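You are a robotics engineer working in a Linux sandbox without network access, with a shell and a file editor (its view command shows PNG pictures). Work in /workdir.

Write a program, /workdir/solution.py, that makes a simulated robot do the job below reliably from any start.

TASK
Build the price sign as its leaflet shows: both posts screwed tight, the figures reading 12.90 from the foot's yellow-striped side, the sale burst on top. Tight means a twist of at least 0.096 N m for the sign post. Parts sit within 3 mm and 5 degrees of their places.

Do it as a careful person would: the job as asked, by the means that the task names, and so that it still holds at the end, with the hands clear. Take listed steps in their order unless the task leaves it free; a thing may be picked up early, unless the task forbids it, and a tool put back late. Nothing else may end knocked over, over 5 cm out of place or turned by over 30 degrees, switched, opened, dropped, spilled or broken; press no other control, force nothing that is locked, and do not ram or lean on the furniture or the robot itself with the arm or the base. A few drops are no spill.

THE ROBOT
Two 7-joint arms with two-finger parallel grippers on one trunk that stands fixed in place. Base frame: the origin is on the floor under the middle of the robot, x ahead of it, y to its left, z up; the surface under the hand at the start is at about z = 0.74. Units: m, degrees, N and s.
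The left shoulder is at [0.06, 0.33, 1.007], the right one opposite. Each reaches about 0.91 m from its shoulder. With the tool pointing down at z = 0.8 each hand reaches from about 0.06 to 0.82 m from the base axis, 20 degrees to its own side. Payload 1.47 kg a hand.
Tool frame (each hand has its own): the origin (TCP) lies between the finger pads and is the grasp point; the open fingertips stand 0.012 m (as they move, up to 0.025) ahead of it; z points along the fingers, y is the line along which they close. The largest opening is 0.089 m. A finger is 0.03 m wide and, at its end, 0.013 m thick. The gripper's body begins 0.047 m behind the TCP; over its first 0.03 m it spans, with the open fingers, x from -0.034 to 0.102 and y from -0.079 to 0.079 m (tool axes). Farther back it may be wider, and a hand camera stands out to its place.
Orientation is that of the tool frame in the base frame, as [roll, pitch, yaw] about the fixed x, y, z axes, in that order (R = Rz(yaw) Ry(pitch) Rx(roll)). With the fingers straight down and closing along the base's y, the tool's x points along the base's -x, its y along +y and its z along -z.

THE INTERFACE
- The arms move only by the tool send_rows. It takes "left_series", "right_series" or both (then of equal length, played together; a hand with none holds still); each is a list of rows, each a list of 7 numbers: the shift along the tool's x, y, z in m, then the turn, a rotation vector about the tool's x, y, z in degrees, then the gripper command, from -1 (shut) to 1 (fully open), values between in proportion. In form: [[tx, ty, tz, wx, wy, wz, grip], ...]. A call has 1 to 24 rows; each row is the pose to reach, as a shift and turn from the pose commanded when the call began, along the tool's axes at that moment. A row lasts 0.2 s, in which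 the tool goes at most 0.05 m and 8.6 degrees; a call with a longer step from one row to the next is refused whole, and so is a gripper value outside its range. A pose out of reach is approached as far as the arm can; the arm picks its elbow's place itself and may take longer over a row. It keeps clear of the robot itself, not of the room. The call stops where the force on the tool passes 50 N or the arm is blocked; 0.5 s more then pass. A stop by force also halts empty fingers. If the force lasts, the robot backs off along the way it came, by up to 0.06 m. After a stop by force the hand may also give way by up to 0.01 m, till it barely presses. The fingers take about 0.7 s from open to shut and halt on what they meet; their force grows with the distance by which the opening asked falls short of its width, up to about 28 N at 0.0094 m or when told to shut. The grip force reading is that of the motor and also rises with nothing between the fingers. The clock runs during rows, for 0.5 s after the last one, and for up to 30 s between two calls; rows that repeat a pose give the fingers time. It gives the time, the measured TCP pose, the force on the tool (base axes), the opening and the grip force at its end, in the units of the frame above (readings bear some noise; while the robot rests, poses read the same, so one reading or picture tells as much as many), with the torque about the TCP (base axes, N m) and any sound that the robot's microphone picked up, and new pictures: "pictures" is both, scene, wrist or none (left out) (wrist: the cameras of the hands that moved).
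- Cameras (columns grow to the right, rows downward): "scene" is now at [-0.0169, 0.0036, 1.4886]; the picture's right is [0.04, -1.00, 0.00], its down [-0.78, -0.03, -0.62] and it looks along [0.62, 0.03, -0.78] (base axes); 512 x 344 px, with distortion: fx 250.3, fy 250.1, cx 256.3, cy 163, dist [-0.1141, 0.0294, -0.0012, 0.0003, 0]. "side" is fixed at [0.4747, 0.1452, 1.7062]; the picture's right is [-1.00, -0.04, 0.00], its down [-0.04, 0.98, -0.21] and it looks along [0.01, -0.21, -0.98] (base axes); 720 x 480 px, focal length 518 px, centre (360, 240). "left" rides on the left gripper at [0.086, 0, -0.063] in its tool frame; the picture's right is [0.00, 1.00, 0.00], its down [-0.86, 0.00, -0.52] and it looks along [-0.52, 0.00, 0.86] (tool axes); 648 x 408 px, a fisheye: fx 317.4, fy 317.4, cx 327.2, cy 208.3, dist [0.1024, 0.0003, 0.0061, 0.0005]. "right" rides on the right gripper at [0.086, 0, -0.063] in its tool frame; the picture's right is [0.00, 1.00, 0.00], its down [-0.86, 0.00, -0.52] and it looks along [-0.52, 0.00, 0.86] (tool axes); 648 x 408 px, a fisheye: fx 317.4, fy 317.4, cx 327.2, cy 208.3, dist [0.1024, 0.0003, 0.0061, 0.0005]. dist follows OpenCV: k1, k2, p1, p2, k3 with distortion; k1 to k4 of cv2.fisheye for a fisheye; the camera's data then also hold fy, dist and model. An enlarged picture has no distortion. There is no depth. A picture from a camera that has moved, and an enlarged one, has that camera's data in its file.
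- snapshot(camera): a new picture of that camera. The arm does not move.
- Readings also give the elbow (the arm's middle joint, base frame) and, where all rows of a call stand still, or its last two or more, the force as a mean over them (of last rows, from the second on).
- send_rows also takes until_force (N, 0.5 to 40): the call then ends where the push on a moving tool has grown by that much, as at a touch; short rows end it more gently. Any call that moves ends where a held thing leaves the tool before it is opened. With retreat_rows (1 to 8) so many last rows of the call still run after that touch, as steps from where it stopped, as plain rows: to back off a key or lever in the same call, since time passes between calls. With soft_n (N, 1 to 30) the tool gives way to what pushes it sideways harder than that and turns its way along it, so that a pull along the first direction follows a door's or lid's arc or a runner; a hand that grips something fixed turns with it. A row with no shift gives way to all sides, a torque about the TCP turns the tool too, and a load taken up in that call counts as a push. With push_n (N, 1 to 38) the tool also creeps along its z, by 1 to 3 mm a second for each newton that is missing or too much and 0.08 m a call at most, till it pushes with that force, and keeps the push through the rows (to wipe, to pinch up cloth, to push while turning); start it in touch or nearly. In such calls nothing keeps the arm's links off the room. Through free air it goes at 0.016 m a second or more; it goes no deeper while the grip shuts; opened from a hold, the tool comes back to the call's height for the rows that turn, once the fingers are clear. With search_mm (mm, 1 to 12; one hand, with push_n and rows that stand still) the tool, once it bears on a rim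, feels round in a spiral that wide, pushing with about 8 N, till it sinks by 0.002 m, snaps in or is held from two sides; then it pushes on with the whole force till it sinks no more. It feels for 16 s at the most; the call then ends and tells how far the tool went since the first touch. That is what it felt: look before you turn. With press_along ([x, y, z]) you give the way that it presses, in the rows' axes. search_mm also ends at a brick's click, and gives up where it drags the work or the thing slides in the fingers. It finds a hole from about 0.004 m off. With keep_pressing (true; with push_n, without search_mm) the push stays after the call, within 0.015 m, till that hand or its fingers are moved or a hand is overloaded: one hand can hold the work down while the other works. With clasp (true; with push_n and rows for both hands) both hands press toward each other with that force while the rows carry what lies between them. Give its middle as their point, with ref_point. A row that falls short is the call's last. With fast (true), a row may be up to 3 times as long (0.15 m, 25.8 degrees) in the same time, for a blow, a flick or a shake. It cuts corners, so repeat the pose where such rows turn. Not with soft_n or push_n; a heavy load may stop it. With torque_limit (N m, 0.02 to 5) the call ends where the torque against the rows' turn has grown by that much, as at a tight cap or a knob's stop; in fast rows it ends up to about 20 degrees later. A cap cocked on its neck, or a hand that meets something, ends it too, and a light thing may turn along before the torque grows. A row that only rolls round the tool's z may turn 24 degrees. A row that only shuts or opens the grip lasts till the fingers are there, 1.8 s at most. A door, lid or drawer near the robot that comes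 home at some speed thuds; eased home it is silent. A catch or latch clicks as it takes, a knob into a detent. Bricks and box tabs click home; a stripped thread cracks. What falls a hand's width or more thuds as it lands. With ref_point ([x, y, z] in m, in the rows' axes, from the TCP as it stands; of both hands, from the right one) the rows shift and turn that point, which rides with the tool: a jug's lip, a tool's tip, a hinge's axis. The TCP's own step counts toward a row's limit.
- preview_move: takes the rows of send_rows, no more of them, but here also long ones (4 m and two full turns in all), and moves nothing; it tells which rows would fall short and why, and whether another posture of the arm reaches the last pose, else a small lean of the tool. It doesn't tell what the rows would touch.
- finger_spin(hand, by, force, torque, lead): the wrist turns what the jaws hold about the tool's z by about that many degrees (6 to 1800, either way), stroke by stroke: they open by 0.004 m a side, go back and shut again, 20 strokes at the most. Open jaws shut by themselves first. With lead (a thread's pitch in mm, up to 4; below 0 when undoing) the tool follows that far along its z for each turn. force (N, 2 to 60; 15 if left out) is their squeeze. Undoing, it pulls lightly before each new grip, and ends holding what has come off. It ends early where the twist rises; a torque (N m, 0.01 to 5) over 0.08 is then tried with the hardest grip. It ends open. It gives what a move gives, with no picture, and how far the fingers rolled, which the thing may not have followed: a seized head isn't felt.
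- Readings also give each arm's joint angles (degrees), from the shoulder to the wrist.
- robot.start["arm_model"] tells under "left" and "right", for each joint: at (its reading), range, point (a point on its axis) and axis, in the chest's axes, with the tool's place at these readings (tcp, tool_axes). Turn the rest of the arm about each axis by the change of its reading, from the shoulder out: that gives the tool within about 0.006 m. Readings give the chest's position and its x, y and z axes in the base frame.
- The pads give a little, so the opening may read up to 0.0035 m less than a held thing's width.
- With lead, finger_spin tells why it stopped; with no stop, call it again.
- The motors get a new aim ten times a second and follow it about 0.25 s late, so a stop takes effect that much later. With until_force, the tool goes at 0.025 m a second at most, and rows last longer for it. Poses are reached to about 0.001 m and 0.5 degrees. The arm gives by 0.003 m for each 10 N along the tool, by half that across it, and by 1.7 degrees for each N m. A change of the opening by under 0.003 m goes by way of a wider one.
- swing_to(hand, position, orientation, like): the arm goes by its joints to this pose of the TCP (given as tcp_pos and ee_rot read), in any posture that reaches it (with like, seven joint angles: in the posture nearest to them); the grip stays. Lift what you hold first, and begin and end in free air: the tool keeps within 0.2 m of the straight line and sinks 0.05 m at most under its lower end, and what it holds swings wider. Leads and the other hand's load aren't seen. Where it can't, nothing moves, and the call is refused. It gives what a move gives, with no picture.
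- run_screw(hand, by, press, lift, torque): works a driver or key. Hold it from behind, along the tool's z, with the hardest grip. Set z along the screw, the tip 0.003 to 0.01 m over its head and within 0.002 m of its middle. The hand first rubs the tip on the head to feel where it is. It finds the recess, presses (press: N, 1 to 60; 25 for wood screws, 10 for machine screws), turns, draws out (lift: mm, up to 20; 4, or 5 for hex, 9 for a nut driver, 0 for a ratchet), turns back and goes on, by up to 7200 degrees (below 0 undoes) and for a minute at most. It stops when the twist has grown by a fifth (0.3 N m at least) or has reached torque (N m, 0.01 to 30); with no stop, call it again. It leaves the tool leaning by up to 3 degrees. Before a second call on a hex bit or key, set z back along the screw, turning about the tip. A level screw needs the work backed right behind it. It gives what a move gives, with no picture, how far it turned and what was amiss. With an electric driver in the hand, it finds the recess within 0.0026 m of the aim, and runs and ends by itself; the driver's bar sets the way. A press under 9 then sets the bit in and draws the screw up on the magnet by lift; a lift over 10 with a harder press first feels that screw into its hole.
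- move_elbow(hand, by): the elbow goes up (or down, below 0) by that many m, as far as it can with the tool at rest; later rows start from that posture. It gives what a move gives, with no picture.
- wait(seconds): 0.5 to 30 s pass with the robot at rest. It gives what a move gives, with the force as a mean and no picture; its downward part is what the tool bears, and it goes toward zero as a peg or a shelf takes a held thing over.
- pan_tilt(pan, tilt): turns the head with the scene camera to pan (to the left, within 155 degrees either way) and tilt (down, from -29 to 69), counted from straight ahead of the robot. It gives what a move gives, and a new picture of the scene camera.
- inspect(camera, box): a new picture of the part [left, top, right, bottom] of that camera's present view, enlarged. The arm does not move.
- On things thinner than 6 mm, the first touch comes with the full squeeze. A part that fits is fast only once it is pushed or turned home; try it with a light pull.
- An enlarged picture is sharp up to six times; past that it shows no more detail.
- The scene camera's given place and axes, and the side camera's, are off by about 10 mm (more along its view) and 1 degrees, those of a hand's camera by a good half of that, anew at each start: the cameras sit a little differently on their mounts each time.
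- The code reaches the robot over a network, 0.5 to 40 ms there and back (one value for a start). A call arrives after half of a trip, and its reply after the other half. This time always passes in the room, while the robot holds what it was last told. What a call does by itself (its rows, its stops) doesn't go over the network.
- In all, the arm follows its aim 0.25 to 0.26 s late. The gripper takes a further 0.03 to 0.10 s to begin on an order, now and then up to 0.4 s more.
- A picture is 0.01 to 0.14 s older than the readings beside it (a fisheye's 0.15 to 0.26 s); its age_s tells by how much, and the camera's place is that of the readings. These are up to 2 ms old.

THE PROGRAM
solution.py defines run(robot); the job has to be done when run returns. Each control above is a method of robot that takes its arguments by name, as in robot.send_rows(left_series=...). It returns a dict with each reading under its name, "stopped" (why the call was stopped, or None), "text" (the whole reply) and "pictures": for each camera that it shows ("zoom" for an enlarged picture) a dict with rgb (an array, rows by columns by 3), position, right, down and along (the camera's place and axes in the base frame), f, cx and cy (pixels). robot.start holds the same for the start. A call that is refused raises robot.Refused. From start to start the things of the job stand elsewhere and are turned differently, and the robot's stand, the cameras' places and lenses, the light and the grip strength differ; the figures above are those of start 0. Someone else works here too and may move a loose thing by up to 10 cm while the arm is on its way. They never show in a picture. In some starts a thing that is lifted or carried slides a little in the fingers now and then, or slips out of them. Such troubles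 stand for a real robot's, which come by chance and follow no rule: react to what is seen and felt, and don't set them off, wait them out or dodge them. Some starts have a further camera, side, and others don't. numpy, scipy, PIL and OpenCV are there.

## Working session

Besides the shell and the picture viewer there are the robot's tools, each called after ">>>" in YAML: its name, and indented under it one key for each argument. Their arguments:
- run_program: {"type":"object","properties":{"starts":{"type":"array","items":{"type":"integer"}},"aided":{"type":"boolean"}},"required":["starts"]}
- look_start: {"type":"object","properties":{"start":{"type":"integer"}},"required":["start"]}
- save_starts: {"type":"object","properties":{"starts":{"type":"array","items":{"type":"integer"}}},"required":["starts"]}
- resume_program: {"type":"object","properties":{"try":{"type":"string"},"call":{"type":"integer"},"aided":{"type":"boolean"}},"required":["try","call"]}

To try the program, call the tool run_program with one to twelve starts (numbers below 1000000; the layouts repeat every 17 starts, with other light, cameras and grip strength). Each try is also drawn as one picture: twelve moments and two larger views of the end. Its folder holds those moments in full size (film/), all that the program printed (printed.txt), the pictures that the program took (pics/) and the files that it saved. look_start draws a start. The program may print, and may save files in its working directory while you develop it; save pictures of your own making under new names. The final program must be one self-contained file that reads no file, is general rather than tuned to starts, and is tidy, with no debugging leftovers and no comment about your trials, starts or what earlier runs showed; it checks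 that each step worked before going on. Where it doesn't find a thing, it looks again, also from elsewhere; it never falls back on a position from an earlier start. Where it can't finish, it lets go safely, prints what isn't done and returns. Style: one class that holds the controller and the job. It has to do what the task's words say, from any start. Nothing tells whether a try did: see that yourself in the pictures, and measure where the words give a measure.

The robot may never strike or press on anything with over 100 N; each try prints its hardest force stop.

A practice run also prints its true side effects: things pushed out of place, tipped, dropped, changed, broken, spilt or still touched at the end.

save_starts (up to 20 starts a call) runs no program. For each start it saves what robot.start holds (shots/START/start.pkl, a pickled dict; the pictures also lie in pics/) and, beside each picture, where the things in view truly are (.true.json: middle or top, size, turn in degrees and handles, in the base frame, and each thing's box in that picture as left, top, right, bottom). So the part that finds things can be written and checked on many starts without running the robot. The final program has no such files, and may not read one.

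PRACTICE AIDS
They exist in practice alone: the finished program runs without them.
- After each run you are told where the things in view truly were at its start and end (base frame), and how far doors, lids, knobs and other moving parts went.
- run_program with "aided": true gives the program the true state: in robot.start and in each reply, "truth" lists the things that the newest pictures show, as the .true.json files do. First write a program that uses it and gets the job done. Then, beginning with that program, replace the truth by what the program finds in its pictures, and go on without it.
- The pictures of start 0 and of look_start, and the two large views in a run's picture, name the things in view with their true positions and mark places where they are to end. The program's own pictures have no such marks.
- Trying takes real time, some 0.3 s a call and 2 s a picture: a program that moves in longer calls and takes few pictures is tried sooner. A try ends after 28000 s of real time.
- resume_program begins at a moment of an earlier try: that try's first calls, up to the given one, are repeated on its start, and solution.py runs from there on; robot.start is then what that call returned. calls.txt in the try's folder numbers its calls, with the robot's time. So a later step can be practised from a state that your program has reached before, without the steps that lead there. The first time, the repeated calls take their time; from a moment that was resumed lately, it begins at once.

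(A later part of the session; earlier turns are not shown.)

```bash
cd /workdir && cat eye.py
```

```text
from ctl import *


class Eyes(Controller):
    # Taking pictures

    def turn_head(self, pan, tilt):
        picture = self.call("pan_tilt", pan=pan, tilt=tilt)["pictures"]["scene"]
        self.head = shift(*picture["position"])
        self.head[:3, :3] = Rotation.from_matrix(np.transpose([picture[axis] for axis in ("right", "down", "along")])).as_matrix()

    def robot_solids(self, hand, camera):
        """Solids that enclose what the camera can see of this arm."""
        fingers, body = hand_spheres(self.reading("gripper_width", hand))
        groups = [fingers[fingers[:, 1] * side > 0] for side in (-1, 1)] + [ball[None] for ball in body if camera != hand or ball[0] < 0.05]
        rays = np.array([ray for ray in product((-1, 0, 1), repeat=3) if any(ray)])
        rays = 1.15 * rays / np.linalg.norm(rays, axis=1, keepdims=True)
        solids = [apply(self.tool(hand), np.vstack([ball[:3] + ball[3] * rays for ball in group])) for group in groups]
        if camera == "scene":
            joints = arm_chain(self.arms[hand], self.reading("joint angles", hand)[None])[0][0]
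            solids += [np.vstack([joints[k] + 0.075 * rays for k in link]) for link in ((1, 3), (3, 5))]
        return solids

    def view(self, camera, point, radius):
        """An enlarged picture of what lies within the radius of the point."""
        pose = (self.head if camera == "scene" else self.tool(camera) @ HAND_CAMERA) @ self.mounts[camera]
        lens, local = self.lenses[camera], apply(inverse(pose), point)
        aside = np.hypot(*local[:2]) + 1e-9
        angle = np.arctan2(aside, local[2])
        half = max(45, lens.f * np.arctan(radius / np.linalg.norm(local)))
        pixel = np.clip(lens.centre + lens.f * angle * (1 + 0.15 * angle ** 2) * local[:2] / aside, 0, lens.size)
        box = [int(edge) for corner in (pixel - half, pixel + half) for edge in np.clip(corner, 0, lens.size)]
        picture = self.call("inspect", camera=camera, box=box)["pictures"]["zoom"]
        rgb = np.ascontiguousarray(picture["rgb"], np.uint8)
        view = Record(rgb=rgb, tints=tints(rgb), camera=pose, f=picture["f"], centre=np.array([picture["cx"], picture["cy"]]))
        solids = [solid for hand in HANDS if camera in ("scene", hand) for solid in self.robot_solids(hand, camera)]
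        ahead = [project(view, solid) for solid in solids if apply(inverse(pose), solid)[:, 2].min() > 0.01]
        view.free = cv2.erode(~silhouette(rgb.shape[:2], ahead), np.ones((5, 5)), borderValue=0)
        return view

    def views_of(self, thing, count, distance=0.21, radius=None, taken=()):
        """Pictures of the thing by the working hand, from sides that differ from each other and from those taken."""
        point, views = middle_of(thing), []
        ways = np.array(list(product(range(0, 360, 20), (32, 47, 60, 72), (0, 0.07, 0.15))))
        poses = np.array([view_pose(point, azimuth, elevation, distance + extra) for azimuth, elevation, extra in ways])
        cameras = (poses @ HAND_CAMERA)[:, :3, 3]
        sights = unit(cameras - point)
        looks = looks_of(thing.kind, thing.pose)
        marks = apply(thing.pose, np.vstack([solid for solids in looks.values() for solid in solids]))
        costs = self.strain(self.hand, poses, self.reading("gripper_width") if self.load else FULL_OPENING, margin=0.025, load=self.load)
        costs += 14 * ways[:, 2] + 0.7 * (ways[:, 1] < 40)
        if thing.kind in (TILE, BURST):
            costs += 1.5 * ramp(np.abs(sights @ thing.pose[:3, 1]), 0.35, 0.1)
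        for index in np.flatnonzero(np.isfinite(costs)):
            costs[index] += 5 * hidden(cameras[index], marks, self.others(thing)).mean()
            if "pale" in looks:
                backdrop = marks - sights[index] * (marks[:, 2:] - TABLE) / sights[index, 2]
                costs[index] += 1.5 * hidden(cameras[index], backdrop, [self.leaflet]).mean()
        while len(views) < count and np.isfinite(costs).any():
            alike = [3 * ramp(sights @ unit(view.camera[:3, 3] - point), 0.45, 1) ** 2 for view in [*taken, *views]]
            front = 1.5 * ramp(sights @ thing.pose[:3, 1], -0.5, -0.2) * (thing.kind is TILE and not alike)
            index = np.argmin(costs + sum(alike) + front + np.array([gap(self.tool(), pose)[1] for pose in poses]) / 400)
            costs[index] = np.inf
            if self.travel(poses[index]):
                if self.opening[self.hand] < FULL_OPENING and not self.load:
                    self.jaws(FULL_OPENING)
                views.append(self.view(self.hand, point, radius or thing.kind.radius + 0.05))
        return views

    # Finding things

    def guesses(self, views, thing, point, radius, step, count):
        """Likely poses of the thing within the radius of the point, with their scores, best first."""
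        kind, found = thing.kind, []
        views = [without_lookalikes(view, kind, self.others(thing)) for view in views]
        pitch = min(15, np.degrees(6 * step / min(kind.radius, 0.25)))
        for attitude, height in product(kind.attitudes, (0, 0.016) if kind.grasps else (0,)):
            round_about = kind is POST and is_upright(attitude)
            poses = [shift(*point[:2], TABLE + height) @ turn(z=a) @ attitude for a in np.arange(0, 360, 360 if round_about else pitch)]
            for _, pose in search(views, kind, poses, radius, step, count):
                spot = pose @ inverse(attitude)
                found += search(views, kind, [spot @ turn(z=a * pitch / 2) @ attitude for a in range(-3, 4)], 7 * step, 0.6 * step)
        return sorted(found, key=lambda guess: -guess[0])

    def spot(self, thing):
        """Takes the thing's place from the head's overview, or from a look to either side if that doesn't show it."""
        thing.lost = True
        for pan in (0, 25, -25):
            point = np.array([0.55, pan / 100, TABLE])
            if pan:
                self.turn_head(pan, 48)
            view = self.view("scene", point, 0.6) if pan else self.overview
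            score, thing.pose = self.guesses([view], thing, point, 0.45, 0.004, 3)[0]
            if score > 0.4:
                thing.lost = False
                return
        raise Mishap(f"the {thing.kind.name} is not to be seen")

    def patches(self, point):
        """Spots that cover the work area, the nearest to the point first."""
        spots = np.array([(x, y, TABLE) for x, y in product(np.arange(0.3, 1, 0.16), np.arange(-0.56, 0.6, 0.16))])
        spots = spots[self.outside(spots) < 0.12]
        return spots[np.argsort(np.linalg.norm(spots - point, axis=1))]

    def likely(self, thing, guesses, least, count):
        """The best of the guesses that lie in the work area, one for each spot."""
        chosen = []
        for score, pose in sorted(guesses, key=lambda guess: -guess[0]):
            middle = apply(pose, thing.kind.middle)
            if score > least and self.outside(middle) < 0.15 and all(np.linalg.norm(middle - other) > 0.035 for other, _ in chosen):
                chosen.append((middle, pose))
        return [pose for _, pose in chosen[:count]]

    def head_guesses(self, thing, spots, count):
        """Likely poses of the thing in close looks that the head takes at these spots."""
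        self.park()
        self.turn_head(0, 48)
        guesses = [guess for spot in spots for guess in self.guesses([self.view("scene", spot, thing.kind.radius + 0.15)], thing, spot, 0.11, 0.0025, 2)]
        yield from self.likely(thing, guesses, 0.3, count)

    def hand_guesses(self, thing, spots):
        """Likely poses of the thing in pictures that the hands take of these spots."""
        for spot in spots:
            self.use(min(HANDS, key=lambda hand: np.linalg.norm(self.arms[hand].points[0] - spot)))
            views = self.views_of(Record(kind=RAIL, pose=shift(*spot)), 2, 0.3, 0.2)
            yield from self.likely(thing, [guess for view in views for guess in self.guesses([view], thing, spot, 0.13, 0.0025, 1)], 0.35, 2)

    def calibrate(self, hand):
        """Finds how the hand's camera sits on its mount, from pictures of the foot, the rail and the rack."""
        self.use(hand)
        marks, views = [self.foot, self.rail, self.rack], []
        for thing, count, distance in ((self.rack, 3, 0.22), (self.rail, 1, 0.3), (self.foot, 1, 0.32), (self.foot, 2, 0.23)):
            views += self.views_of(thing, count, distance, 0.65 * distance, views[-1:])
        before = self.foot.pose[:3, 3] + self.rail.pose[:3, 3]
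        self.mounts[hand] = self.mounts[hand] @ adjust(views, marks[:2], self.others(), ON_TABLE, (80, 60, 40, 24), mount_spread=(7, 7, 7, 0.4, 0.4, 0.4))
        self.rack.pose = shift(*(self.foot.pose[:3, 3] + self.rail.pose[:3, 3] - before) / 2) @ self.rack.pose
        self.mounts[hand] = self.mounts[hand] @ adjust(views, marks, self.others(), ON_TABLE, (30, 20, 12, 6, 3, 3), mount_spread=(7, 7, 7, 1, 1, 1))
        if min(agreement(views, thing, self.others())[0] for thing in marks) < 0.5:
            self.mounts[hand] = np.eye(4)
            raise Mishap("the pictures of the table disagree")
        return views

    def read_rack(self, views):
        """The figure on each tile of the rack; the rack is turned so that its front is the printed side."""
        readings = []
        for flip in RACK.flips:
            poses = [self.rack.pose @ flip @ shift(x, 0, HOLDER_FLOOR) for x in RACK_SLOTS]
            table = np.array([[legibility(views, pose, figure, self.others()) for pose in poses] for figure in STROKES])
            rows, columns = linear_sum_assignment(-table)
            readings.append((min(score for figure, score in zip(STROKES, table[rows, columns]) if figure in SOCKETS),
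                             {figure: poses[column] for figure, column in zip(STROKES, columns)}))
        score, poses = max(readings, key=lambda reading: reading[0])
        if score < 0.55:
            raise Mishap("the figures cannot be read")
        return poses

    def survey(self):
        """Finds all things on the table and calibrates the three cameras on them."""
        def thing(kind, pose=None, **traits):
            self.things.append(Record(kind=kind, pose=pose, lost=pose is None, placed=False, doubted=False, **traits))
            return self.things[-1]

        for self.hand in HANDS:
            self.park()
        self.things = []
        self.turn_head(0, 48)
        self.overview = self.view("scene", (0.55, 0, TABLE), 0.6)
        self.leaflet, self.rack, self.foot, self.rail, self.stand, self.holder = map(thing, (LEAFLET, FULL_RACK, FOOT, RAIL, FULL_STAND, FULL_HOLDER))
        for found in self.things[:-1]:
            self.spot(found)
        self.holder.pose = self.rack.pose
        self.holder.pose = next(self.head_guesses(self.holder, self.patches(middle_of(self.rack)), 1), self.rack.pose)
        self.holder.lost = False
        views = [view for hand in HANDS[::-1] for view in self.calibrate(hand)]
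        marks = [self.foot, self.rail, self.rack]
        for chosen, reaches in ((marks[:2], (24, 16, 10)), (marks, (6, 4, 3))):
            self.mounts["scene"] = self.mounts["scene"] @ adjust([self.overview], chosen, self.others(), (0,) * 6, reaches, mount_spread=(7, 7, 12, 1, 1, 1))
        self.spot(self.leaflet)
        adjust([self.overview], [self.leaflet], self.others(), ON_TABLE, (4, 3))
        self.spot(self.stand)
        self.holder.lost = True
        for found in (self.holder, self.stand):
            self.locate(found)
        self.stand.pose = shift(*self.stand.pose[:2, 3], TABLE) @ turn(z=yaw_of(self.stand.pose))
        self.park()
        self.turn_head(0, 48)
        views += [self.view("scene", apply(self.rack.pose, (x, 0, 0.04)), 0.12) for x in (-0.1, 0.1)]
        self.tiles = {figure: thing(TILE, pose, figure=figure) for figure, pose in self.read_rack(views).items()}
        self.posts = [thing(POST, self.holder.pose @ shift(x, 0, HOLDER_FLOOR)) for x in PEGS]
        self.burst = thing(BURST, self.stand.pose @ shift(z=HOLDER_FLOOR))
        self.rack.kind, self.holder.kind, self.stand.kind = RACK, HOLDER, STAND

    def seat_of(self, part):
        return part.base.pose @ part.seat

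    def berths(self, part):
        """The free places of the part's holder."""
        holder, places = {TILE.name: (self.rack, RACK_SLOTS), POST.name: (self.holder, PEGS),
                          BURST.name: (self.stand, [0])}.get(part.kind.name, (self.rack, []))
        spots = [holder.pose @ shift(x, 0, HOLDER_FLOOR) for x in places]
        return [spot for spot in spots if all(np.linalg.norm(middle_of(other) - apply(spot, other.kind.middle)) > 0.02
                                              for other in self.others(part) if other.kind is part.kind)]

    def sockets(self, part):
        """All places that hold the part upright: in its holder, and in the sign as far as that is built."""
        like = [step for step in self.steps if step.kind is part.kind and (step is part or not step.placed)]
        seats = [self.seat_of(step) for step in like if step.base is self.foot or step.base.placed]
        return self.berths(part) + seats + [shift(z=THREAD) @ seat for seat in seats if part.kind is POST]

    def fit(self, views, thing, start, reaches):
        """The thing's outline fitted to the views from this start, and set into the place or on the level that it is at."""
        kind, others, trial = thing.kind, self.others(thing), Record(kind=thing.kind, pose=start)

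        def rated(trial, favour=0.0):
            twin = any(other.kind is kind and np.linalg.norm(middle_of(other) - middle_of(trial)) < 0.012 for other in others)
            trial.share, trial.evidence = (0, -np.inf) if twin else agreement(views, trial, others, favour)
            return trial

        def socketed(pose):
            places = [place @ flip for place in self.sockets(thing) for flip in kind.flips if sits(kind, pose, place @ flip)]
            if not places:
                return None
            held = Record(kind=kind, pose=min(places, key=lambda place: np.linalg.norm(place[:3, 3] - pose[:3, 3])))
            adjust(views, [held], others, (2, 2, 0, kind.play, 0, kind is RAIL), (12, 8, 4, 3), held.pose)
            return rated(held, 0.1)

        if not kind.grasps:
            adjust(views, [trial], others, (25, 25, 0, kind.play, 0, 4), reaches, start)
            return rated(trial)
        standing_post = kind is POST and is_upright(start)
        adjust(views, [trial], others, ANYHOW[:3] + (0,) * 3 if standing_post else ANYHOW, reaches)
        if kind is POST:
            trial.pose = unrolled(trial.pose)
        if held := socketed(trial.pose):
            return held
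        if (level := levelled(kind, trial.pose)) is not None:
            trial.pose = level
            adjust(views, [trial], others, (3, 3, 0, 0, 0, 0 if standing_post else 3), (4, 3))
        return max(filter(None, (rated(trial), socketed(start))), key=lambda trial: trial.evidence)

    def accept(self, views, thing, trial):
        """Takes over the measured pose; a tile is turned the way that its figure shows."""
        thing.pose, thing.lost = trial.pose, False
        if thing.kind is TILE:
            scores = [legibility(views, trial.pose @ flip, thing.figure, self.others(thing)) for flip in TILE.flips]
            thing.pose = trial.pose @ TILE.flips[np.argmax(np.add(scores, (0.02, 0, 0, 0)))]
        if thing is self.foot:
            for part in self.steps:
                part.pose = self.seat_of(part) if part.placed else part.pose

    def examine(self, thing):
        """Measures the thing from close by; False if it isn't near where it was thought to be."""
        views = self.views_of(thing, 2)
        if len(views) < 2 and not self.load:
            self.use(HANDS[self.hand == "left"])
            views += self.views_of(thing, 2 - len(views), taken=views)
        if not views:
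            return False
        best = self.fit(views, thing, thing.pose, (24, 12, 6, 3))
        if best.share < 0.6 or thing.lost or gap(best.pose, thing.pose)[0] > 0.004:
            views += self.views_of(thing, 1, 0.24, thing.kind.radius + 0.09, views)
            point = middle_of(thing)
            starts = [pose for _, pose in self.guesses(views, thing, point, 0.08, 0.002, 2)[:6]]
            starts += [place for place in self.sockets(thing) if np.linalg.norm(place[:3, 3] - point) < 0.15]
            trials = [self.fit(views, thing, start, (36, 24, 16, 10, 6, 3)) for start in [thing.pose, best.pose] + starts]
            best = max(trials, key=lambda trial: trial.evidence)
        if best.share < thing.kind.least_share:
            return False
        self.accept(views, thing, best)
        return True

    def locate(self, thing):
        """Measures the thing; if it isn't where it was, looks for it with the head and then with the hands."""
        if not thing.lost and self.examine(thing):
            return
        thing.lost, thing.placed = True, False
        last, spots = thing.pose, self.patches(middle_of(thing))
        for guesses in (self.head_guesses(thing, spots, 2), [last], self.hand_guesses(thing, spots)):
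            for thing.pose in guesses:
                if self.examine(thing):
                    return
        raise Unfinished(f"the {thing.kind.name} cannot be found")

    def glance(self, thing):
        """Refines the thing's place by a picture from where the hand is; returns how well the picture bears that place out."""
        view = self.view(self.hand, middle_of(thing), thing.kind.radius + 0.04)
        trial, others = Record(kind=thing.kind, pose=thing.pose), self.others(thing)
        adjust([view], [trial], others, (1, 1, 0, 0, 0, 0.5) if thing.placed else (4, 4, 0, 0, 0, 2))
        share = agreement([view], trial, others)[0] * (gap(trial.pose, thing.pose)[0] < 0.004)
        if share > 0.62:
            self.accept([view], thing, trial)
        return share

    def confirm(self, thing):
        """Checks that the thing has stayed in its place; after a closer look, a poor picture of it will do."""
        thing.doubted = self.glance(thing) < (0.25 if thing.doubted else 0.62)
        if thing.doubted:
            raise Mishap(f"the {thing.kind.name} is not where it was")

    def gauge(self):
        """Measures how far the held part has slid and turned between the fingers, if the picture shows it."""
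        load, tool = self.load, self.tool()
        kind, others = load.part.kind, self.others(load.part)
        views, trials = [without_lookalikes(self.view(self.hand, middle_of(load.part), kind.radius + 0.04), kind, others)], []
        pads = tool @ shift(z=FINGERTIP - 0.01) @ turn(y=np.degrees(np.arctan2(-tool[2, 0], -tool[2, 2])))
        swivel = 0.1 if load.firm and kind is not RAIL else 5
        for slide, angle in product(np.arange(0, 0.034, 0.004), (0, -8, 8) if swivel > 1 else (0,)):
            trial = Record(kind=kind, pose=pads @ turn(y=angle) @ inverse(pads) @ shift(z=-slide) @ load.part.pose)
            adjust(views, [trial], others, (0.3, 0.7, 2, 0, swivel, 0), pivot=pads)
            trial.share, trial.evidence = agreement(views, trial, others)
            trials.append(trial)
        most = max(trial.evidence for trial in trials)
        best = next(trial for trial in trials if trial.evidence >= most - 0.08 * abs(most) - 1)
        if best.share > 0.5:
            grasp = inverse(best.pose) @ tool
            load.grasp = grasp @ shift(y=(inverse(grasp) @ load.grasp)[1, 3])
        return best.share > 0.5
```

```bash
cd /workdir && cat see.py devjob.py juggle.py devstub.py build.py lg.sh jg.sh
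```

```text
from geo import *


# Pictures. A view is an enlarged picture with the pose of its camera.

def tints(rgb):
    """How much each pixel looks like each material, from 0 to 255."""
    logs = np.log(cv2.GaussianBlur(rgb.astype(np.float32), (0, 0), 0.8) + 4)
    warm, sunny, light = logs[..., 0] - logs[..., 1], logs[..., 1] - logs[..., 2], logs.mean(2)
    table = (np.abs(warm - 0.26) < 0.18) & (np.abs(sunny - 0.43) < 0.22)
    if not table.any():
        table = ~table
    warm, sunny, light = (value + usual - np.median(value[table]) for value, usual in ((warm, 0.22), (sunny, 0.4), (light, 0)))
    red = ramp(warm, 0.45, 0.85) * ramp(warm - sunny, -0.1, 0.2)
    yellow = ramp(sunny - warm, 0.4, 0.9) * ramp(warm, -0.25, -0.1)
    grey = ramp(warm + sunny, 0.52, 0.22) * ramp(warm, -0.35, -0.2) * ramp(warm, 0.35, 0.2)
    wood = ramp(warm + sunny, 0.3, 0.5) * ramp(sunny, 0.1, 0.25) * ramp(warm, 0, 0.1) * (1 - red) * (1 - yellow)
    pale, dark = grey * ramp(light, -0.5, -0.1), grey * ramp(light, 0.3, -0.1)
    return {name: np.uint8(255 * tint) for name, tint in
            dict(red=red, yellow=yellow, grey=grey, wood=wood, pale=pale, dark=dark, ink=1 - pale).items()}


def project(view, points):
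    local = apply(inverse(view.camera), points)
    return np.clip(view.f * local[..., :2] / np.maximum(local[..., 2:], 1e-3) + view.centre, -2e4, 2e4)


def sample(image, pixels):
    pixels = np.float32(pixels).reshape(len(pixels), -1, 2)
    return np.float32(cv2.remap(image, pixels, None, cv2.INTER_LINEAR)) / 255


def silhouette(shape, pieces):
    mask = np.zeros(shape, np.uint8)
    for pixels in pieces:
        cv2.fillConvexPoly(mask, cv2.convexHull(np.int32(np.round(pixels * 8))), 255, shift=3)
    return mask


def without_lookalikes(view, kind, others):
    """The view with the leaflet, and whatever has the tint of this kind of thing, left out."""
    solids = [apply(other.pose, solid) for other, tint in product(others, kind.looks)
              for solid in (other.kind.solids[:1] if other.kind is LEAFLET else looks_of(other.kind, other.pose).get(tint, []))]
    covered = silhouette(view.free.shape, [project(view, solid) for solid in solids])
    return Record(**dict(vars(view), free=view.free & ~cv2.dilate(covered, np.ones((7, 7)))))


def behind(eye, points, pose, boxes):
    """Which points lie behind or inside one of the boxes."""
    start = apply(inverse(pose), points)
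    way = apply(inverse(pose), eye) - start + 1e-9
    way /= np.linalg.norm(way, axis=1, keepdims=True)
    low, high = ((boxes[:, side] + inset - start[:, None]) / way[:, None] for side, inset in ((0, 5e-4), (1, -5e-4)))
    return (np.maximum(low, high).min(2) > np.maximum(np.minimum(low, high).max(2), 0)).any(1)


def hidden(eye, points, things):
    return np.any([behind(eye, points, thing.pose, thing.kind.boxes) for thing in things], 0)


def outline(view, solids):
    """Points along the solids' outline in the view, with the outward directions in the picture."""
    pieces = [project(view, solid) for solid in solids]
    points, normals = [np.zeros((0, 3))], [np.zeros((0, 2))]
    for solid, pixels in zip(solids, pieces):
        ring = cv2.convexHull(np.float32(pixels), returnPoints=False)[:, 0]
        for first, second in zip(ring, np.roll(ring, -1)):
            way = pixels[second] - pixels[first]
            length = np.hypot(*way)
            if 3 < length < 4000:
                count = int(np.ceil(length / 9))
                points.append(solid[first] + (np.arange(count)[:, None] + 0.5) / count * (solid[second] - solid[first]))
                normals.append(np.tile(way[::-1] * (1, -1) / length, (count, 1)))
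    points, normals = np.vstack(points), np.vstack(normals)
    if len(points):
        outer = sample(silhouette(view.free.shape, pieces), project(view, points) + 2.5 * normals)[:, 0] < 0.3
        points, normals = points[outer], normals[outer]
    return points, normals


def edge_offsets(view, tint, pixels, normals, reach):
    """How far out from each pixel the tint ends, and how clearly."""
    steps = np.arange(-reach - 6, reach + 6.1, 0.5)
    lines = [np.clip(pixels[:, None] + steps[:, None] * normals[:, None] + normals[:, None, ::-1] * (side, -side),
                     0, np.array(view.free.shape[::-1]) - 1) for side in (-1.5, 0, 1.5)]
    share, colour, free = (np.mean([sample(image, line) for line in lines], 0) for image in (view.tints[tint], view.rgb, view.free))
    contrast = (share[:, 7:-17] - share[:, 17:-7]) * free[:, 7:-17] * free[:, 17:-7]
    best = np.argmax(contrast * np.exp(-0.5 * (steps[12:-12] / reach) ** 2), 1)
    change = np.linalg.norm(np.gradient(colour, axis=1), axis=2)
    rows = np.arange(len(pixels))[:, None]
    peak = best + 7 + np.argmax(change[rows, best[:, None] + 7 + np.arange(11)], 1)
    near = peak[:, None] + np.arange(-4, 5)
    weight = np.maximum(change[rows, near] - 0.4 * change[rows, peak[:, None]], 1e-9)
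    return np.average(steps[near], 1, weight), contrast[rows[:, 0], best]


def edges(view, part, others, reach):
    """The visible points of the part's outline, and where the picture has them.

    Each row holds a point, the pixels by which it moves outward for a metre along each axis,
    its offset in pixels and the contrast of the edge found."""
    rows, eye = [np.zeros((0, 8))], view.camera[:3, 3]
    for tint, solids in looks_of(part.kind, part.pose).items():
        points, normals = outline(view, [apply(part.pose, solid) for solid in solids])
        if not len(points):
            continue
        pixels = project(view, points)
        seen = (sample(view.free, pixels)[:, 0] > 0.9) & (points[:, 2] >= TABLE + part.kind.shade)
        unlike = [is_upright(part.pose) and not any(solid is shown for shown in solids) for solid in part.kind.solids]
        seen &= ~hidden(eye, points, [thing for thing in others if thing is not part])
        seen &= ~behind(eye, points, part.pose, part.kind.boxes[unlike])
        if seen.any():
            points, normals, pixels = points[seen], normals[seen], pixels[seen]
            slope = np.stack([((project(view, points + step) - pixels) * normals).sum(1) for step in 1e-5 * np.eye(3)], 1) / 1e-5
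            rows.append(np.column_stack([points, slope, *edge_offsets(view, tint, pixels, normals, reach)]))
    return np.vstack(rows)


def agreement(views, part, others, favour=0.0):
    """The share of the part's visible outline that the views bear out, and the weight of that evidence."""
    found = np.vstack([edges(view, part, others, 2) for view in views])
    borne_out = np.sum(ramp(found[:, 7], 0.1, 0.35) * ramp(np.abs(found[:, 6]), 3.5, 2))
    return borne_out / (len(found) + 3), borne_out - (0.35 - favour) * len(found)


# How many millimetres and degrees a thing is likely to be off: along and about x, y and z.
ON_TABLE = (25, 25, 0, 0, 0, 4)
ANYHOW = (10, 10, 10, 12, 12, 12)


def nudge(change):
    return shift(*change[:3] / 1000) @ turn(*change[3:])


def leverage(frame, found):
    """The pixels by which each edge moves for a millimetre along, and a degree about, the frame's axes."""
    arm, slope = found[:, :3] - frame[:3, 3], found[:, 3:6]
    return np.hstack([slope @ frame[:3, :3] / 1000, np.radians(np.cross(arm, slope) @ frame[:3, :3])])


def adjust(views, parts, others, spread, reaches=(16, 8, 4, 3), pivot=None, mount_spread=(0,) * 6):
    """Moves the parts, and the camera on its mount, till the outlines fit the views. Returns the camera's move.

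    The spreads say how many millimetres and degrees each is likely to be off: along and about the pivot's axes,
    or else the base's axes through its middle."""
    spreads = np.r_[np.tile(spread, len(parts)), mount_spread] + 1e-4
    total, mount = np.zeros(len(spreads)), np.eye(4)
    for reach in reaches:
        frames = [shift(*middle_of(part)) if pivot is None else pivot for part in parts]
        slopes, offsets = [], []
        for view, (index, part) in product(views, enumerate(parts)):
            found = edges(view, part, others, reach)
            found = found[found[:, 7] > 0.25]
            slope = np.zeros((len(found), len(parts) + 1, 6))
            slope[:, index], slope[:, -1] = leverage(frames[index], found), -leverage(view.camera, found)
            slopes.append(slope.reshape(-1, len(spreads)))
            offsets.append(found[:, 6])
        slopes, offsets, step = np.vstack(slopes), np.concatenate(offsets), np.zeros(len(spreads))
        for scale in reach * np.array([1, 0.5, 0.3, 0.2, 0.2]):
            weighted = 0.3 * slopes.T / (scale ** 2 + (offsets - slopes @ step) ** 2)
            step = np.linalg.solve(weighted @ slopes + np.diag(spreads ** -2), weighted @ offsets - total / spreads ** 2)
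        total += step
        *moves, camera_move = (nudge(change) for change in step.reshape(-1, 6))
        for part, frame, move in zip(parts, frames, moves):
            part.pose = frame @ move @ inverse(frame) @ part.pose
        for view in views:
            view.camera = view.camera @ camera_move
        mount = mount @ camera_move
    return mount


def search(views, kind, poses, radius, step, count=1):
    """Slides the poses, which differ by turns about the upright, as far as the radius; returns the best (score, pose) pairs."""
    looks, span, ring = looks_of(kind, poses[0]), int(radius / step), np.ones((7, 7), np.uint8)
    corners = np.vstack([solid for solids in looks.values() for solid in solids])
    placed = np.vstack([apply(pose, corners) for pose in poses])
    middle = placed.mean(0)
    half = span + int(1.5 * np.linalg.norm(placed - middle, axis=1).max() / step) + 6
    grid = middle + step * np.dstack([*np.mgrid[-half:half + 1, -half:half + 1][::-1], np.zeros((2 * half + 1,) * 2)])
    scores = np.zeros((len(poses), len(looks), 2 * span + 1, 2 * span + 1), np.float32)
    for view in views:
        eye, pixels = view.camera[:3, 3], project(view, grid)
        free = sample(view.free, pixels)
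        for layer, (tint, solids) in enumerate(looks.items()):
            share = sample(view.tints[tint], pixels) * free
            doubt = share + 0.4 * (1 - free)
            for score, pose in zip(scores[:, layer], poses):
                rays = [apply(pose, solid) - eye for solid in solids]
                pieces = [(eye + ray * (middle[2] - eye[2]) / np.minimum(ray[:, 2:], -0.01) - middle)[:, :2] / step + half for ray in rays]
                low = np.clip(np.int32(np.vstack(pieces).min(0)) - 4, span, 2 * half - span - 1)
                high = np.clip(np.int32(np.vstack(pieces).max(0)) + 6, low + 1, 2 * half - span + 1)
                window = np.s_[low[1] - span:high[1] + span, low[0] - span:high[0] + span]
                inner = silhouette((high - low)[::-1], [piece - low for piece in pieces])
                for image, mask, sign in ((share, inner, 1), (doubt, cv2.dilate(inner, ring) - inner, -1)):
                    score += sign * cv2.matchTemplate(image[window], np.float32(mask / (mask.sum() + 1)), cv2.TM_CCORR)
    scores = np.maximum(scores / len(views), 0).prod(1) ** (1 / len(looks))
    best, results = scores.max(0), []
    for _ in range(count):
        row, column = np.unravel_index(best.argmax(), best.shape)
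        results.append((best[row, column], shift((column - span) * step, (row - span) * step) @ poses[scores[:, row, column].argmax()]))
        cv2.circle(best, (int(column), int(row)), int(0.03 / step), -1, -1)
    return results


def legibility(views, pose, figure, others):
    """How well the front of a tile at that pose shows the figure: up to 1, and middling if no view shows the front."""
    across, up = np.meshgrid(np.arange(-13, 14), np.arange(17, 54))
    ink = cv2.polylines(np.zeros((4 * 37, 4 * 27), np.uint8), [4 * np.int32(STROKES[figure]) - (-54, 66)], False, 255, 18)
    ink = cv2.resize(ink, (27, 37), interpolation=cv2.INTER_AREA).ravel()
    face, scores = np.column_stack([across.ravel(), np.full(across.size, -2.3), up.ravel()]) / 1000, []
    for view in views:
        eye, points = view.camera[:3, 3], apply(pose, face)
        sight = apply(inverse(pose), eye) - TILE.middle
        seen = (sample(view.free, project(view, points))[:, 0] > 0.9) & ~hidden(eye, points, others)
        if -sight[1] < 0.25 * np.linalg.norm(sight) or seen.mean() < 0.55:
            continue
        for x, z in product((-0.0015, 0, 0.0015), repeat=2):
            light = sample(view.rgb, project(view, apply(pose, face[seen] + (x, 0, z))))[:, 0].sum(1)
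            contrast = light.std() / light.mean()
            scores.append(-np.corrcoef(light, ink[seen])[0, 1] * ramp(contrast, 0.1, 0.25) if contrast > 0.1 else 0)
    return max(scores, default=0.4)
"""Development wrapper: logs, compares with the truth when there is one, and keeps the vision inputs."""
import os
os.environ['OMP_NUM_THREADS']='1'
from job import *
import job,pickle,time,traceback,copy
cv2.setNumThreads(1)
np.set_printoptions(precision=1,suppress=True,linewidth=200)
NAMES={'5':'five','9':'nine','1':'one','0':'zero','7':'seven','2':'two'}
KEY={'foot':'sign foot','rail':'figure rail','post':'sign post','burst':'sale burst'}
def nm(t): return t.kind.name+getattr(t,'figure','')
def pz(p): return f"{(p[:3,3]*1000).round(1)} yaw {yaw_of(p):.1f} z{p[2,:3].round(2).tolist()}"
def mixin(Base):
  class Dev(Base):
    def __init__(s,robot):
        s.f=open('log.txt','w'); s.fresh=[]; s.ncall=0; s.nsnap=0; s.lastviews=[]; super().__init__(robot)
    def log(s,*a): print(f"{s.now['t']:.0f} c{s.ncall} [{time.process_time():.0f}]",*a,file=s.f,flush=True)
    def call(s,name,**a):
        rb=s.robot
        class P:
            Refused=rb.Refused
            def __getattr__(p,n):
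                def f(**k):
                    s.ncall+=1
                    try: r=getattr(rb,n)(**k)
                    except rb.Refused as e: s.log('  ! REFUSED',n,str(e)[:200]); raise
                    if r.get('pictures'): s.fresh=r.get('truth') or []
                    extra=[l[:150] for l in r['text'].split('\n') if not l.startswith(('t:','left','right','chest','head')) and 'as much as was asked' not in l]
                    if n not in('inspect','snapshot','pan_tilt') and extra: s.log('  !',n,extra)
                    return r
                return f
        s.robot=P()
        try: return super().call(name,**a)
        finally: s.robot=rb
    def vs(s,t,pose=None):
        pose=t.pose if pose is None else pose
        k=f'figure {NAMES[t.figure]} tile' if t.kind is TILE and hasattr(t,'figure') else KEY.get(t.kind.name)
        c=[x for x in s.fresh if x['name']==k]
        if not c: return ''
        m=apply(pose,t.kind.middle); x=min(c,key=lambda x:np.linalg.norm(x['centre']-m)); d=(m-x['centre'])*1000
        if abs(pose[2,2])>.9: d=d@turn(z=yaw_of(pose))[:3,:3]
        sym=360 if t.kind in(TILE,FOOT) else 180
        dy=0 if t.kind is POST else (yaw_of(pose)-x['yaw']+sym/2)%sym-sym/2
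        return f"| err {d} {dy:.1f} tilt {x['tilt']} z{x['foot_top_z']}"+(' <<<<<' if np.linalg.norm(d)>2.5 else '')
    def snap(s,tag,views,thing):
        s.nsnap+=1; os.makedirs('snap',exist_ok=True)
        vv=[Record(jpg=cv2.imencode('.png',v.rgb)[1],free=cv2.imencode('.png',v.free)[1],camera=v.camera,f=v.f,centre=v.centre) for v in views]
        st={k:v for k,v in s.__dict__.items() if k not in('robot','f','overview','now','lastviews')}
        st['now']={k:v for k,v in s.now.items() if k!='pictures'}
        pickle.dump(dict(tag=tag,views=vv,thing=thing,state=st),open(f'snap/{s.nsnap:03d}_{tag}_{nm(thing).replace(" ","")}.pkl','wb')); return s.nsnap
    def view(s,*a):
        v=super().view(*a); s.lastviews.append(v); return v
    def traced(s,tag,thing,f):
        s.lastviews=[]; before=(thing.pose,thing.lost,s.load and s.load.grasp); r=f(); after=(thing.pose,thing.lost,s.load and s.load.grasp)
        thing.pose,thing.lost=before[:2]
        if s.load: s.load.grasp=before[2]
        n=s.snap(tag,s.lastviews,thing)
        thing.pose,thing.lost=after[:2]
        if s.load: s.load.grasp=after[2]
        return r,n
    def spot(s,t,*a):
        super().spot(t,*a); s.log('spot',nm(t),pz(t.pose),s.vs(t))
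    def calibrate(s,h):
        v,n=s.traced('cal',s.foot,lambda:super(Dev,s).calibrate(h)); m=s.mounts[h]
        s.log('cal',n,h,len(v),m[:3,3]*1000,turn_of(m).round(2).tolist(),[round(float(agreement(v,t,s.others())[0]),2) for t in(s.foot,s.rail,s.rack)],s.vs(s.foot),s.vs(s.rail)); return v
    def read_rack(s,v):
        r=super().read_rack(v); s.log('rack',{f:(round(apply(inverse(s.rack.pose),p[:3,3])[0]/.067+2.5),round(float(legibility(v,p,f,s.others())),2)) for f,p in r.items()},'head',s.mounts['scene'][:3,3]*1000,turn_of(s.mounts['scene'])); return r
    def examine(s,t):
        r,n=s.traced('exam',t,lambda:super(Dev,s).examine(t))
        s.log('exam',n,nm(t),s.hand[0],r,len(s.lastviews),'share %.2f'%agreement(s.lastviews,t,s.others(t))[0] if s.lastviews else '',pz(t.pose),s.vs(t)); return r
    def glance(s,t):
        p=t.pose; r,n=s.traced('conf',t,lambda:super(Dev,s).glance(t))
        s.log('conf',n,nm(t),'None' if r>.62 else 'LOW','share %.2f'%r,'moved %.1f %.1f'%(gap(p,t.pose)[0]*1000,gap(p,t.pose)[1]),s.vs(t)); return r
    def best_slide(s,t,o):
        m=super().best_slide(t,o); s.log('SLIDE',nm(t),m and (m.hand,m.way*1000,'lean %.0f'%np.degrees(np.arccos(-m.press[2,2]))),'from',middle_of(t)*1000); return m
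    def travel(s,g):
        r=super().travel(g)
        if not r: s.log('  UNREACHED',s.hand,pz(g),s.reading('joint angles'),arm_solve(s.arms[s.hand],g[None])[0][0])
        return r
    def likely(s,t,g,*a):
        r=super().likely(t,g,*a); s.log('likely',nm(t),[(round(float(next(x[0] for x in g if x[1] is p)),2),(apply(p,t.kind.middle)*1000).round().astype(int).tolist()) for p in r]); return r
    def gauge(s,c=''):
        t=s.load.part; g=s.load.grasp; r,n=s.traced('gauge',t,lambda:super(Dev,s).gauge()); d=g@inverse(s.load.grasp); p=s.tool()@inverse(s.load.grasp)
        s.log('gauge',n,nm(t),c,r,'share %.2f'%agreement(s.lastviews,Record(kind=t.kind,pose=p),s.others(t))[0],d[:3,3]*1000,turn_of(d),s.vs(t,p)); return r
    def take(s,t,m):
        s.log('TAKE',nm(t),m.hand,'cost %.1f'%m.cost,'final' if m.final else 'rest '+pz(m.goal),'firm' if m.grasp.firm else 'side','lean %.0f'%np.degrees(np.arccos(min(1,-m.grasp.pose[2,2])))); super().take(t,m)
    def jaws(s,o):
        w=super().jaws(o)
        if o==0: s.log('  shut',w,s.reading('wrist_force'))
        return w
    def line(s,g,*a,**k):
        r=super().line(g,*a,**k)
        if r and 'until_force' in k: s.log('  touch %.1f above aim'%(1000*(s.tool()[2,3]-g[2,3])))
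        return r
    def lower(s,t,m,p):
        g=p@s.load.grasp; r=super().lower(t,m,p); s.log('  lower',nm(t),r,'off',(s.tool()-g)[:3,3]@p[:3,:3]*1000); return r
    def check(s,t):
        r=super().check(t)
        if t.placed: s.log('PLACED',nm(t))
        return r
    def best_pull(s):
        p=super().best_pull(); s.log('PULL',s.hardship(s.foot.pose),s.stretch(s.foot.pose),p and (p.hand,p.way*1000,p.blocked,round(p.cost,1))); return p
    def go(s,f):
        try: f()
        except Exception as e: s.log('EXC',traceback.format_exc()); print('EXC',repr(e))
        s.log('END',[nm(p) for p in s.steps if not p.placed])
  return Dev
Dev=mixin(Job)
"""practice harness: drops parts on purpose and lets the job's own code fetch them"""
from devjob import *
class Juggle(Dev):
    def drop(s,part,rng):
        move=s.plan(part); s.use(move.hand); s.take(part,move)
        a=s.tool(); b=shift(z=part.kind.depth+HOVER)@part.real_seat@s.load.grasp
        t=rng.uniform(0.1,0.9); g=shift(*((b-a)[:3,3]*t))@shift(z=0.02)@a@turn(z=rng.uniform(-40,40))@turn(x=30*(part is s.rail))
        try: s.travel(g)
        except Mishap: return
        s.log('DROP',nm(part),pz(part.pose))
        s.opening[s.hand]=s.load.width+0.004
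        try:
            ld,s.load=s.load,None; s.rows([s.tool()@shift(*rng.normal(0,.004,3))@turn(*rng.normal(0,2.5,3))]); s.opening[s.hand]=0; s.rows([s.tool()]*3); s.load=ld; ld.width=1; s.rows([s.tool()])
        except Mishap as e: pass
    def juggle(s,names,force=False):
        rng=np.random.default_rng(int(os.getcwd().split('start')[-1]))
        s.survey(); s.lay_out()
        for p in s.steps: p.real_seat=s.foot.pose@(p.seat if p.base is s.foot else s.rail.seat@p.seat)
        by=dict(p=s.posts[0],q=s.posts[1],r=s.rail,b=s.burst,**s.tiles)
        for n in names:
            part=by[n]; trouble=True; once=force
            try:
                s.use(s.plan(part).hand); s.locate(part); s.drop(part,rng)
            except (Mishap,Unfinished) as e: s.log('MISHAP in drop',e)
            for i in range(12):
                try:
                    if trouble:
                        if not s.load: s.set_down()
                        trouble=False
                    if not s.load:
                        s.locate(part)
                        if part.pose[2,2]>.9 and (part is s.rail or any(np.linalg.norm((b-part.pose)[:3,3])<.004 for b in s.berths(part))): s.log('RESCUED',nm(part),i); break
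                    move=s.plan(part,aside=True)
                    if np.isinf(move.cost) or once and not s.load and not is_upright(part.pose):
                        once=False; s.slide(part,move.onward); continue
                    s.use(move.hand)
                    if not s.load: s.take(part,move)
                    s.put(part,move)
                except (Mishap,s.robot.Refused) as e: s.log('MISHAP',e); trouble=True
                except Unfinished as e:
                    s.log('FAILED',nm(part),e); s.set_down(); break
            else: s.log('FAILED',nm(part),'rounds'); s.set_down()
        s.park()
import sys; sys.path.insert(0,'/workdir')
from devjob import *
def run(robot):
    d=Dev(robot); d.go(d.run)
"""Joins the parts into one file."""
import re,sys
def rd(f): return open('/workdir/'+f).read()
def body(f):
    s=rd(f); return s[s.index('\n',s.index('\nclass ')+1)+1:].rstrip('\n')
see=rd('see.py'); see=see[see.index('# Pictures.'):]
out=rd('geo.py').rstrip('\n')+'\n\n\n'+see.rstrip('\n')+'\n\n\nclass SignBuilder:\n    """Drives the two arms, finds and measures the things, and builds the sign."""\n\n'
out+='\n\n'.join(body(f) for f in('ctl.py','eye.py','job.py'))+'\n\n\ndef run(robot):\n    SignBuilder(robot).run()\n'
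out=re.sub(r'\n *self\.log\(.*','',out)
open(sys.argv[1] if len(sys.argv)>1 else '/workdir/solution.py','w').write(out)
print(len(out.split('\n')),'lines',len(out),'chars')
#!/bin/bash
# lg.sh run start [from-pattern]
sed -e 's/; the commanded pose is now the measured one//' -e 's/ z\[-\?0.0, -\?0.0, 1.0\]//' -e 's/ tilt 0 z\[[^]]*\]//g' -e 's/the \(left\|right\) tool went since the first touch/went/' -e 's/stopped in row [0-9]* (\(left\|right\) hand)//' -e 's/  */ /g' runs/$(printf %03d $1)_start$2/log.txt | grep -v "shut 0\|strokes" | cut -c1-${3:-190}
#!/bin/bash
for s in "${@:2}"; do echo "== $s"; ./lg.sh $1 $s 200 | awk '/DROP/{p=1} p{print} /RESCUED|FAILED/{p=0}' | grep -v "touch\|heard\|conf .* None" | sed -e 's/^[0-9]* c[0-9]* \[[0-9]*\] //' -e 's/\(\.[0-9]\)[0-9]*/\1/g' | cut -c1-165; done
```

```bash
cd /workdir && python - <<'E'
import re
s=open('devjob.py').read()
s=s.replace("and 'as much as was asked' not in l]","and 'as much as was asked' not in l and not l.startswith(('stops so far','force stops'))]")
open('devjob.py','w').write(s)
E
grep -h "stops so far" runs/021_start0/log.txt | head -3 | cut -c1-400; ./jg.sh 21 3 | grep -v "stops so far.*N'\]$" | head -90
```

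```text
355 c308 [42]   ! send_rows ['stops so far: 1, the hardest at 50 N', 'stopped in row 1 (left hand): the force on the tool passed its limit at 50 N (the readings are from after the stop); the commanded pose is now the mea']
356 c309 [42]   ! send_rows ['stops so far: 1, the hardest at 50 N']
357 c310 [42]   ! send_rows ['stops so far: 1, the hardest at 50 N']
== 3
DROP tile1 [469.1 -6.6 828.5] yaw -23.9
likely tile1 [(0.7, [478, -18, 742]), (0.6, [456, -17, 774])]
exam 6 tile1 l True 3 share 0.8 [457.4 -40.2 764.6] yaw 152.8 z[0.1, 0.9, -0.3] | err [-0. 0.4 -0.1] 179.8 tilt 69 z[0.7, 0.7]
SLIDE tile1 ('right', array([30., 52., -0.]), 'lean 0') from [468. -16.6 753.9]
exam 7 tile1 r True 3 share 0.8 [457.2 -40.8 764.3] yaw 152.5 z[0.1, 0.9, -0.3] | err [-0.1 -0.1 -0.1] 179.5 tilt 68 z[0.7, 0.7]
TAKE tile1 left cost 16.7 rest [447.9 -42.1 748. ] yaw 135.0 side lean 50
gauge 8 tile1 False share 0.2 [-0. -0. 0.] [-0. 0. -0.] | err [-0.3 -0.2 -0.1] -179.2 tilt 180 z[0.7, 0.8]
lower tile1 True off [-0.4 0.2 -0.1]
exam 9 tile1 l True 2 share 0.7 [447.3 -42.9 804. ] yaw -45.0 z[-0.0, -0.0, -1.0] | err [ 0.2 -0.7 -0. ] 0.0 tilt 180 z[0.7, 0.8]
TAKE tile1 left cost 30.2 rest [499.8 59.8 742.2] yaw -45.0 z[0.0, 1.0, 0.0] side lean 130
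gauge 10 tile1 True share 0.9 [ 0. -1.5 0.2] [-0.8 -0. -0. ] | err [-0.1 -0.7 -0.8] -0.0 tilt 89 z[0.7, 0.7]
lower tile1 True off [ 0.6 -0.2 -0.4]
exam 11 tile1 l True 2 share 0.7 [500. 60.2 745.1] yaw -44.9 z[-0.1, 0.9, -0.0] | err [0.2 0.4 2.9] 0.1 tilt 90 z[0.7, 0.7] <<<<<
TAKE tile1 left cost 15.4 rest [447.9 -42.1 748. ] yaw 135.0 side lean 70
MISHAP the fingers missed the tile
exam 12 tile1 l True 3 share 0.8 [490.9 76.8 742.3] yaw -56.7 z[0.0, 1.0, 0.0] | err [-0.5 0.4 0.3] 0.3 tilt 90 z[0.7, 0.7]
TAKE tile1 left cost 15.5 rest [447.9 -42.1 748. ] yaw 135.0 side lean 60
! REFUSED swing_to it found no way there; nothing moved
gauge 13 tile1 True share 0.9 [-0. -0.3 -1.6] [-0.9 0. 0. ] | err [-0.2 0.4 -0.5] -0.0 tilt 1 z[0.7, 0.8]
lower tile1 True off [-0.4 -0.3 -0.7]
exam 14 tile1 l True 2 share 0.9 [447.7 -42.9 748. ] yaw 135.0 | err [-0.4 0.8 0. ] 0.0
RESCUED tile1 5
DROP burst [642.7 9.2 892.3] yaw 161.1 z[0.0, 0.3, 0.9]
likely burst [(0.4, [625, -83, 820]), (0.4, [678, -80, 758])]
exam 16 burst l True 3 share 0.9 [635.8 -42.7 747.1] yaw 56.2 z[0.3, 0.9, 0.1] | err [ 0.2 0.3 -0. ] 0.2 tilt 82 z[0.7, 0.7]
SLIDE burst ('left', array([21.2, 21.2, 0. ]), 'lean 35') from [687.2 -80.7 756. ]
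! send_rows ['stops so far: 1, the hardest at 50 N', ': the force on the tool passed its limit at 50 N (the readings are from after the stop); the commanded pose is 
exam 17 burst l True 3 share 0.9 [642.1 -40. 746.7] yaw 57.6 z[0.3, 0.9, 0.1] | err [-0.2 -0.2 -0.3] -0.4 tilt 81 z[0.7, 0.7]
TAKE burst right cost 15.1 rest [746.9 -66. 748. ] yaw 134.9 side lean 60
gauge 18 burst True share 0.9 [ 0. -1. -0.2] [-0.7 -0. -0. ] | err [-0.1 -0.3 0.2] -0.1
lower burst True off [ 0.1 -0.6 0.4]
exam 19 burst r True 2 share 0.9 [748.2 -65.5 748. ] yaw 134.9 z[-0.0, -0.0, 1.0] | err [ 0.2 -0.5 0.4] -0.1 tilt 4 z[0.7, 0.8]
RESCUED burst 2
DROP rail [648.5 -42.3 838.8] yaw -60.4 z[0.0, 0.5, 0.8]
likely rail [(0.8, [625, -70, 751]), (0.6, [586, -46, 767])]
exam 22 rail l True 3 share 0.9 [633.1 -53.3 750.8] yaw -23.9 z[-0.0, 1.0, 0.0] | err [ 0.2 -0.2 -0.2] 0.1 tilt 90 z[0.7, 0.7]
SLIDE rail ('right', array([-31.8, 31.8, -0. ]), 'lean 0') from [625.2 -71.2 750.8]
exam 23 rail r True 2 share 0.9 [601.6 -21.9 750.8] yaw -23.9 z[0.0, 1.0, -0.0] | err [-0.3 0.3 -0.2] 0.1 tilt 90 z[0.7, 0.7]
TAKE rail left cost 15.2 rest [520. 0. 740.] yaw -45.0 side lean 62
gauge 25 rail True share 0.8 [-0. -0.1 -2.9] [-0.3 -0. -0. ] | err [-0.4 0.1 -2.3] 0.1
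lower rail True off [ 0.5 0.2 -2. ]
exam 26 rail l True 2 share 0.9 [520.4 -0.2 740. ] yaw -45.3 | err [-0.3 -0.6 0.5] -0.3
RESCUED rail 2
DROP post [564. 164.1 817.3] yaw -142.3
likely post [(0.8, [563, 165, 798]), (0.5, [304, 211, 782])]
exam 28 post l True 3 share 0.6 [563.7 166.1 756. ] yaw -15.0 | err [ 0.6 0.3 -0.5] 0.0
TAKE post left cost 5.4 rest [493.1 231. 748. ] yaw -135.0 firm lean 0
lower post True off [ 0.1 0.6 -1. ]
exam 29 post l True 2 share 0.8 [493.6 230.8 748. ] yaw -135.0 | err [-0.3 0.5 0.5] 0.0
RESCUED post 1
```

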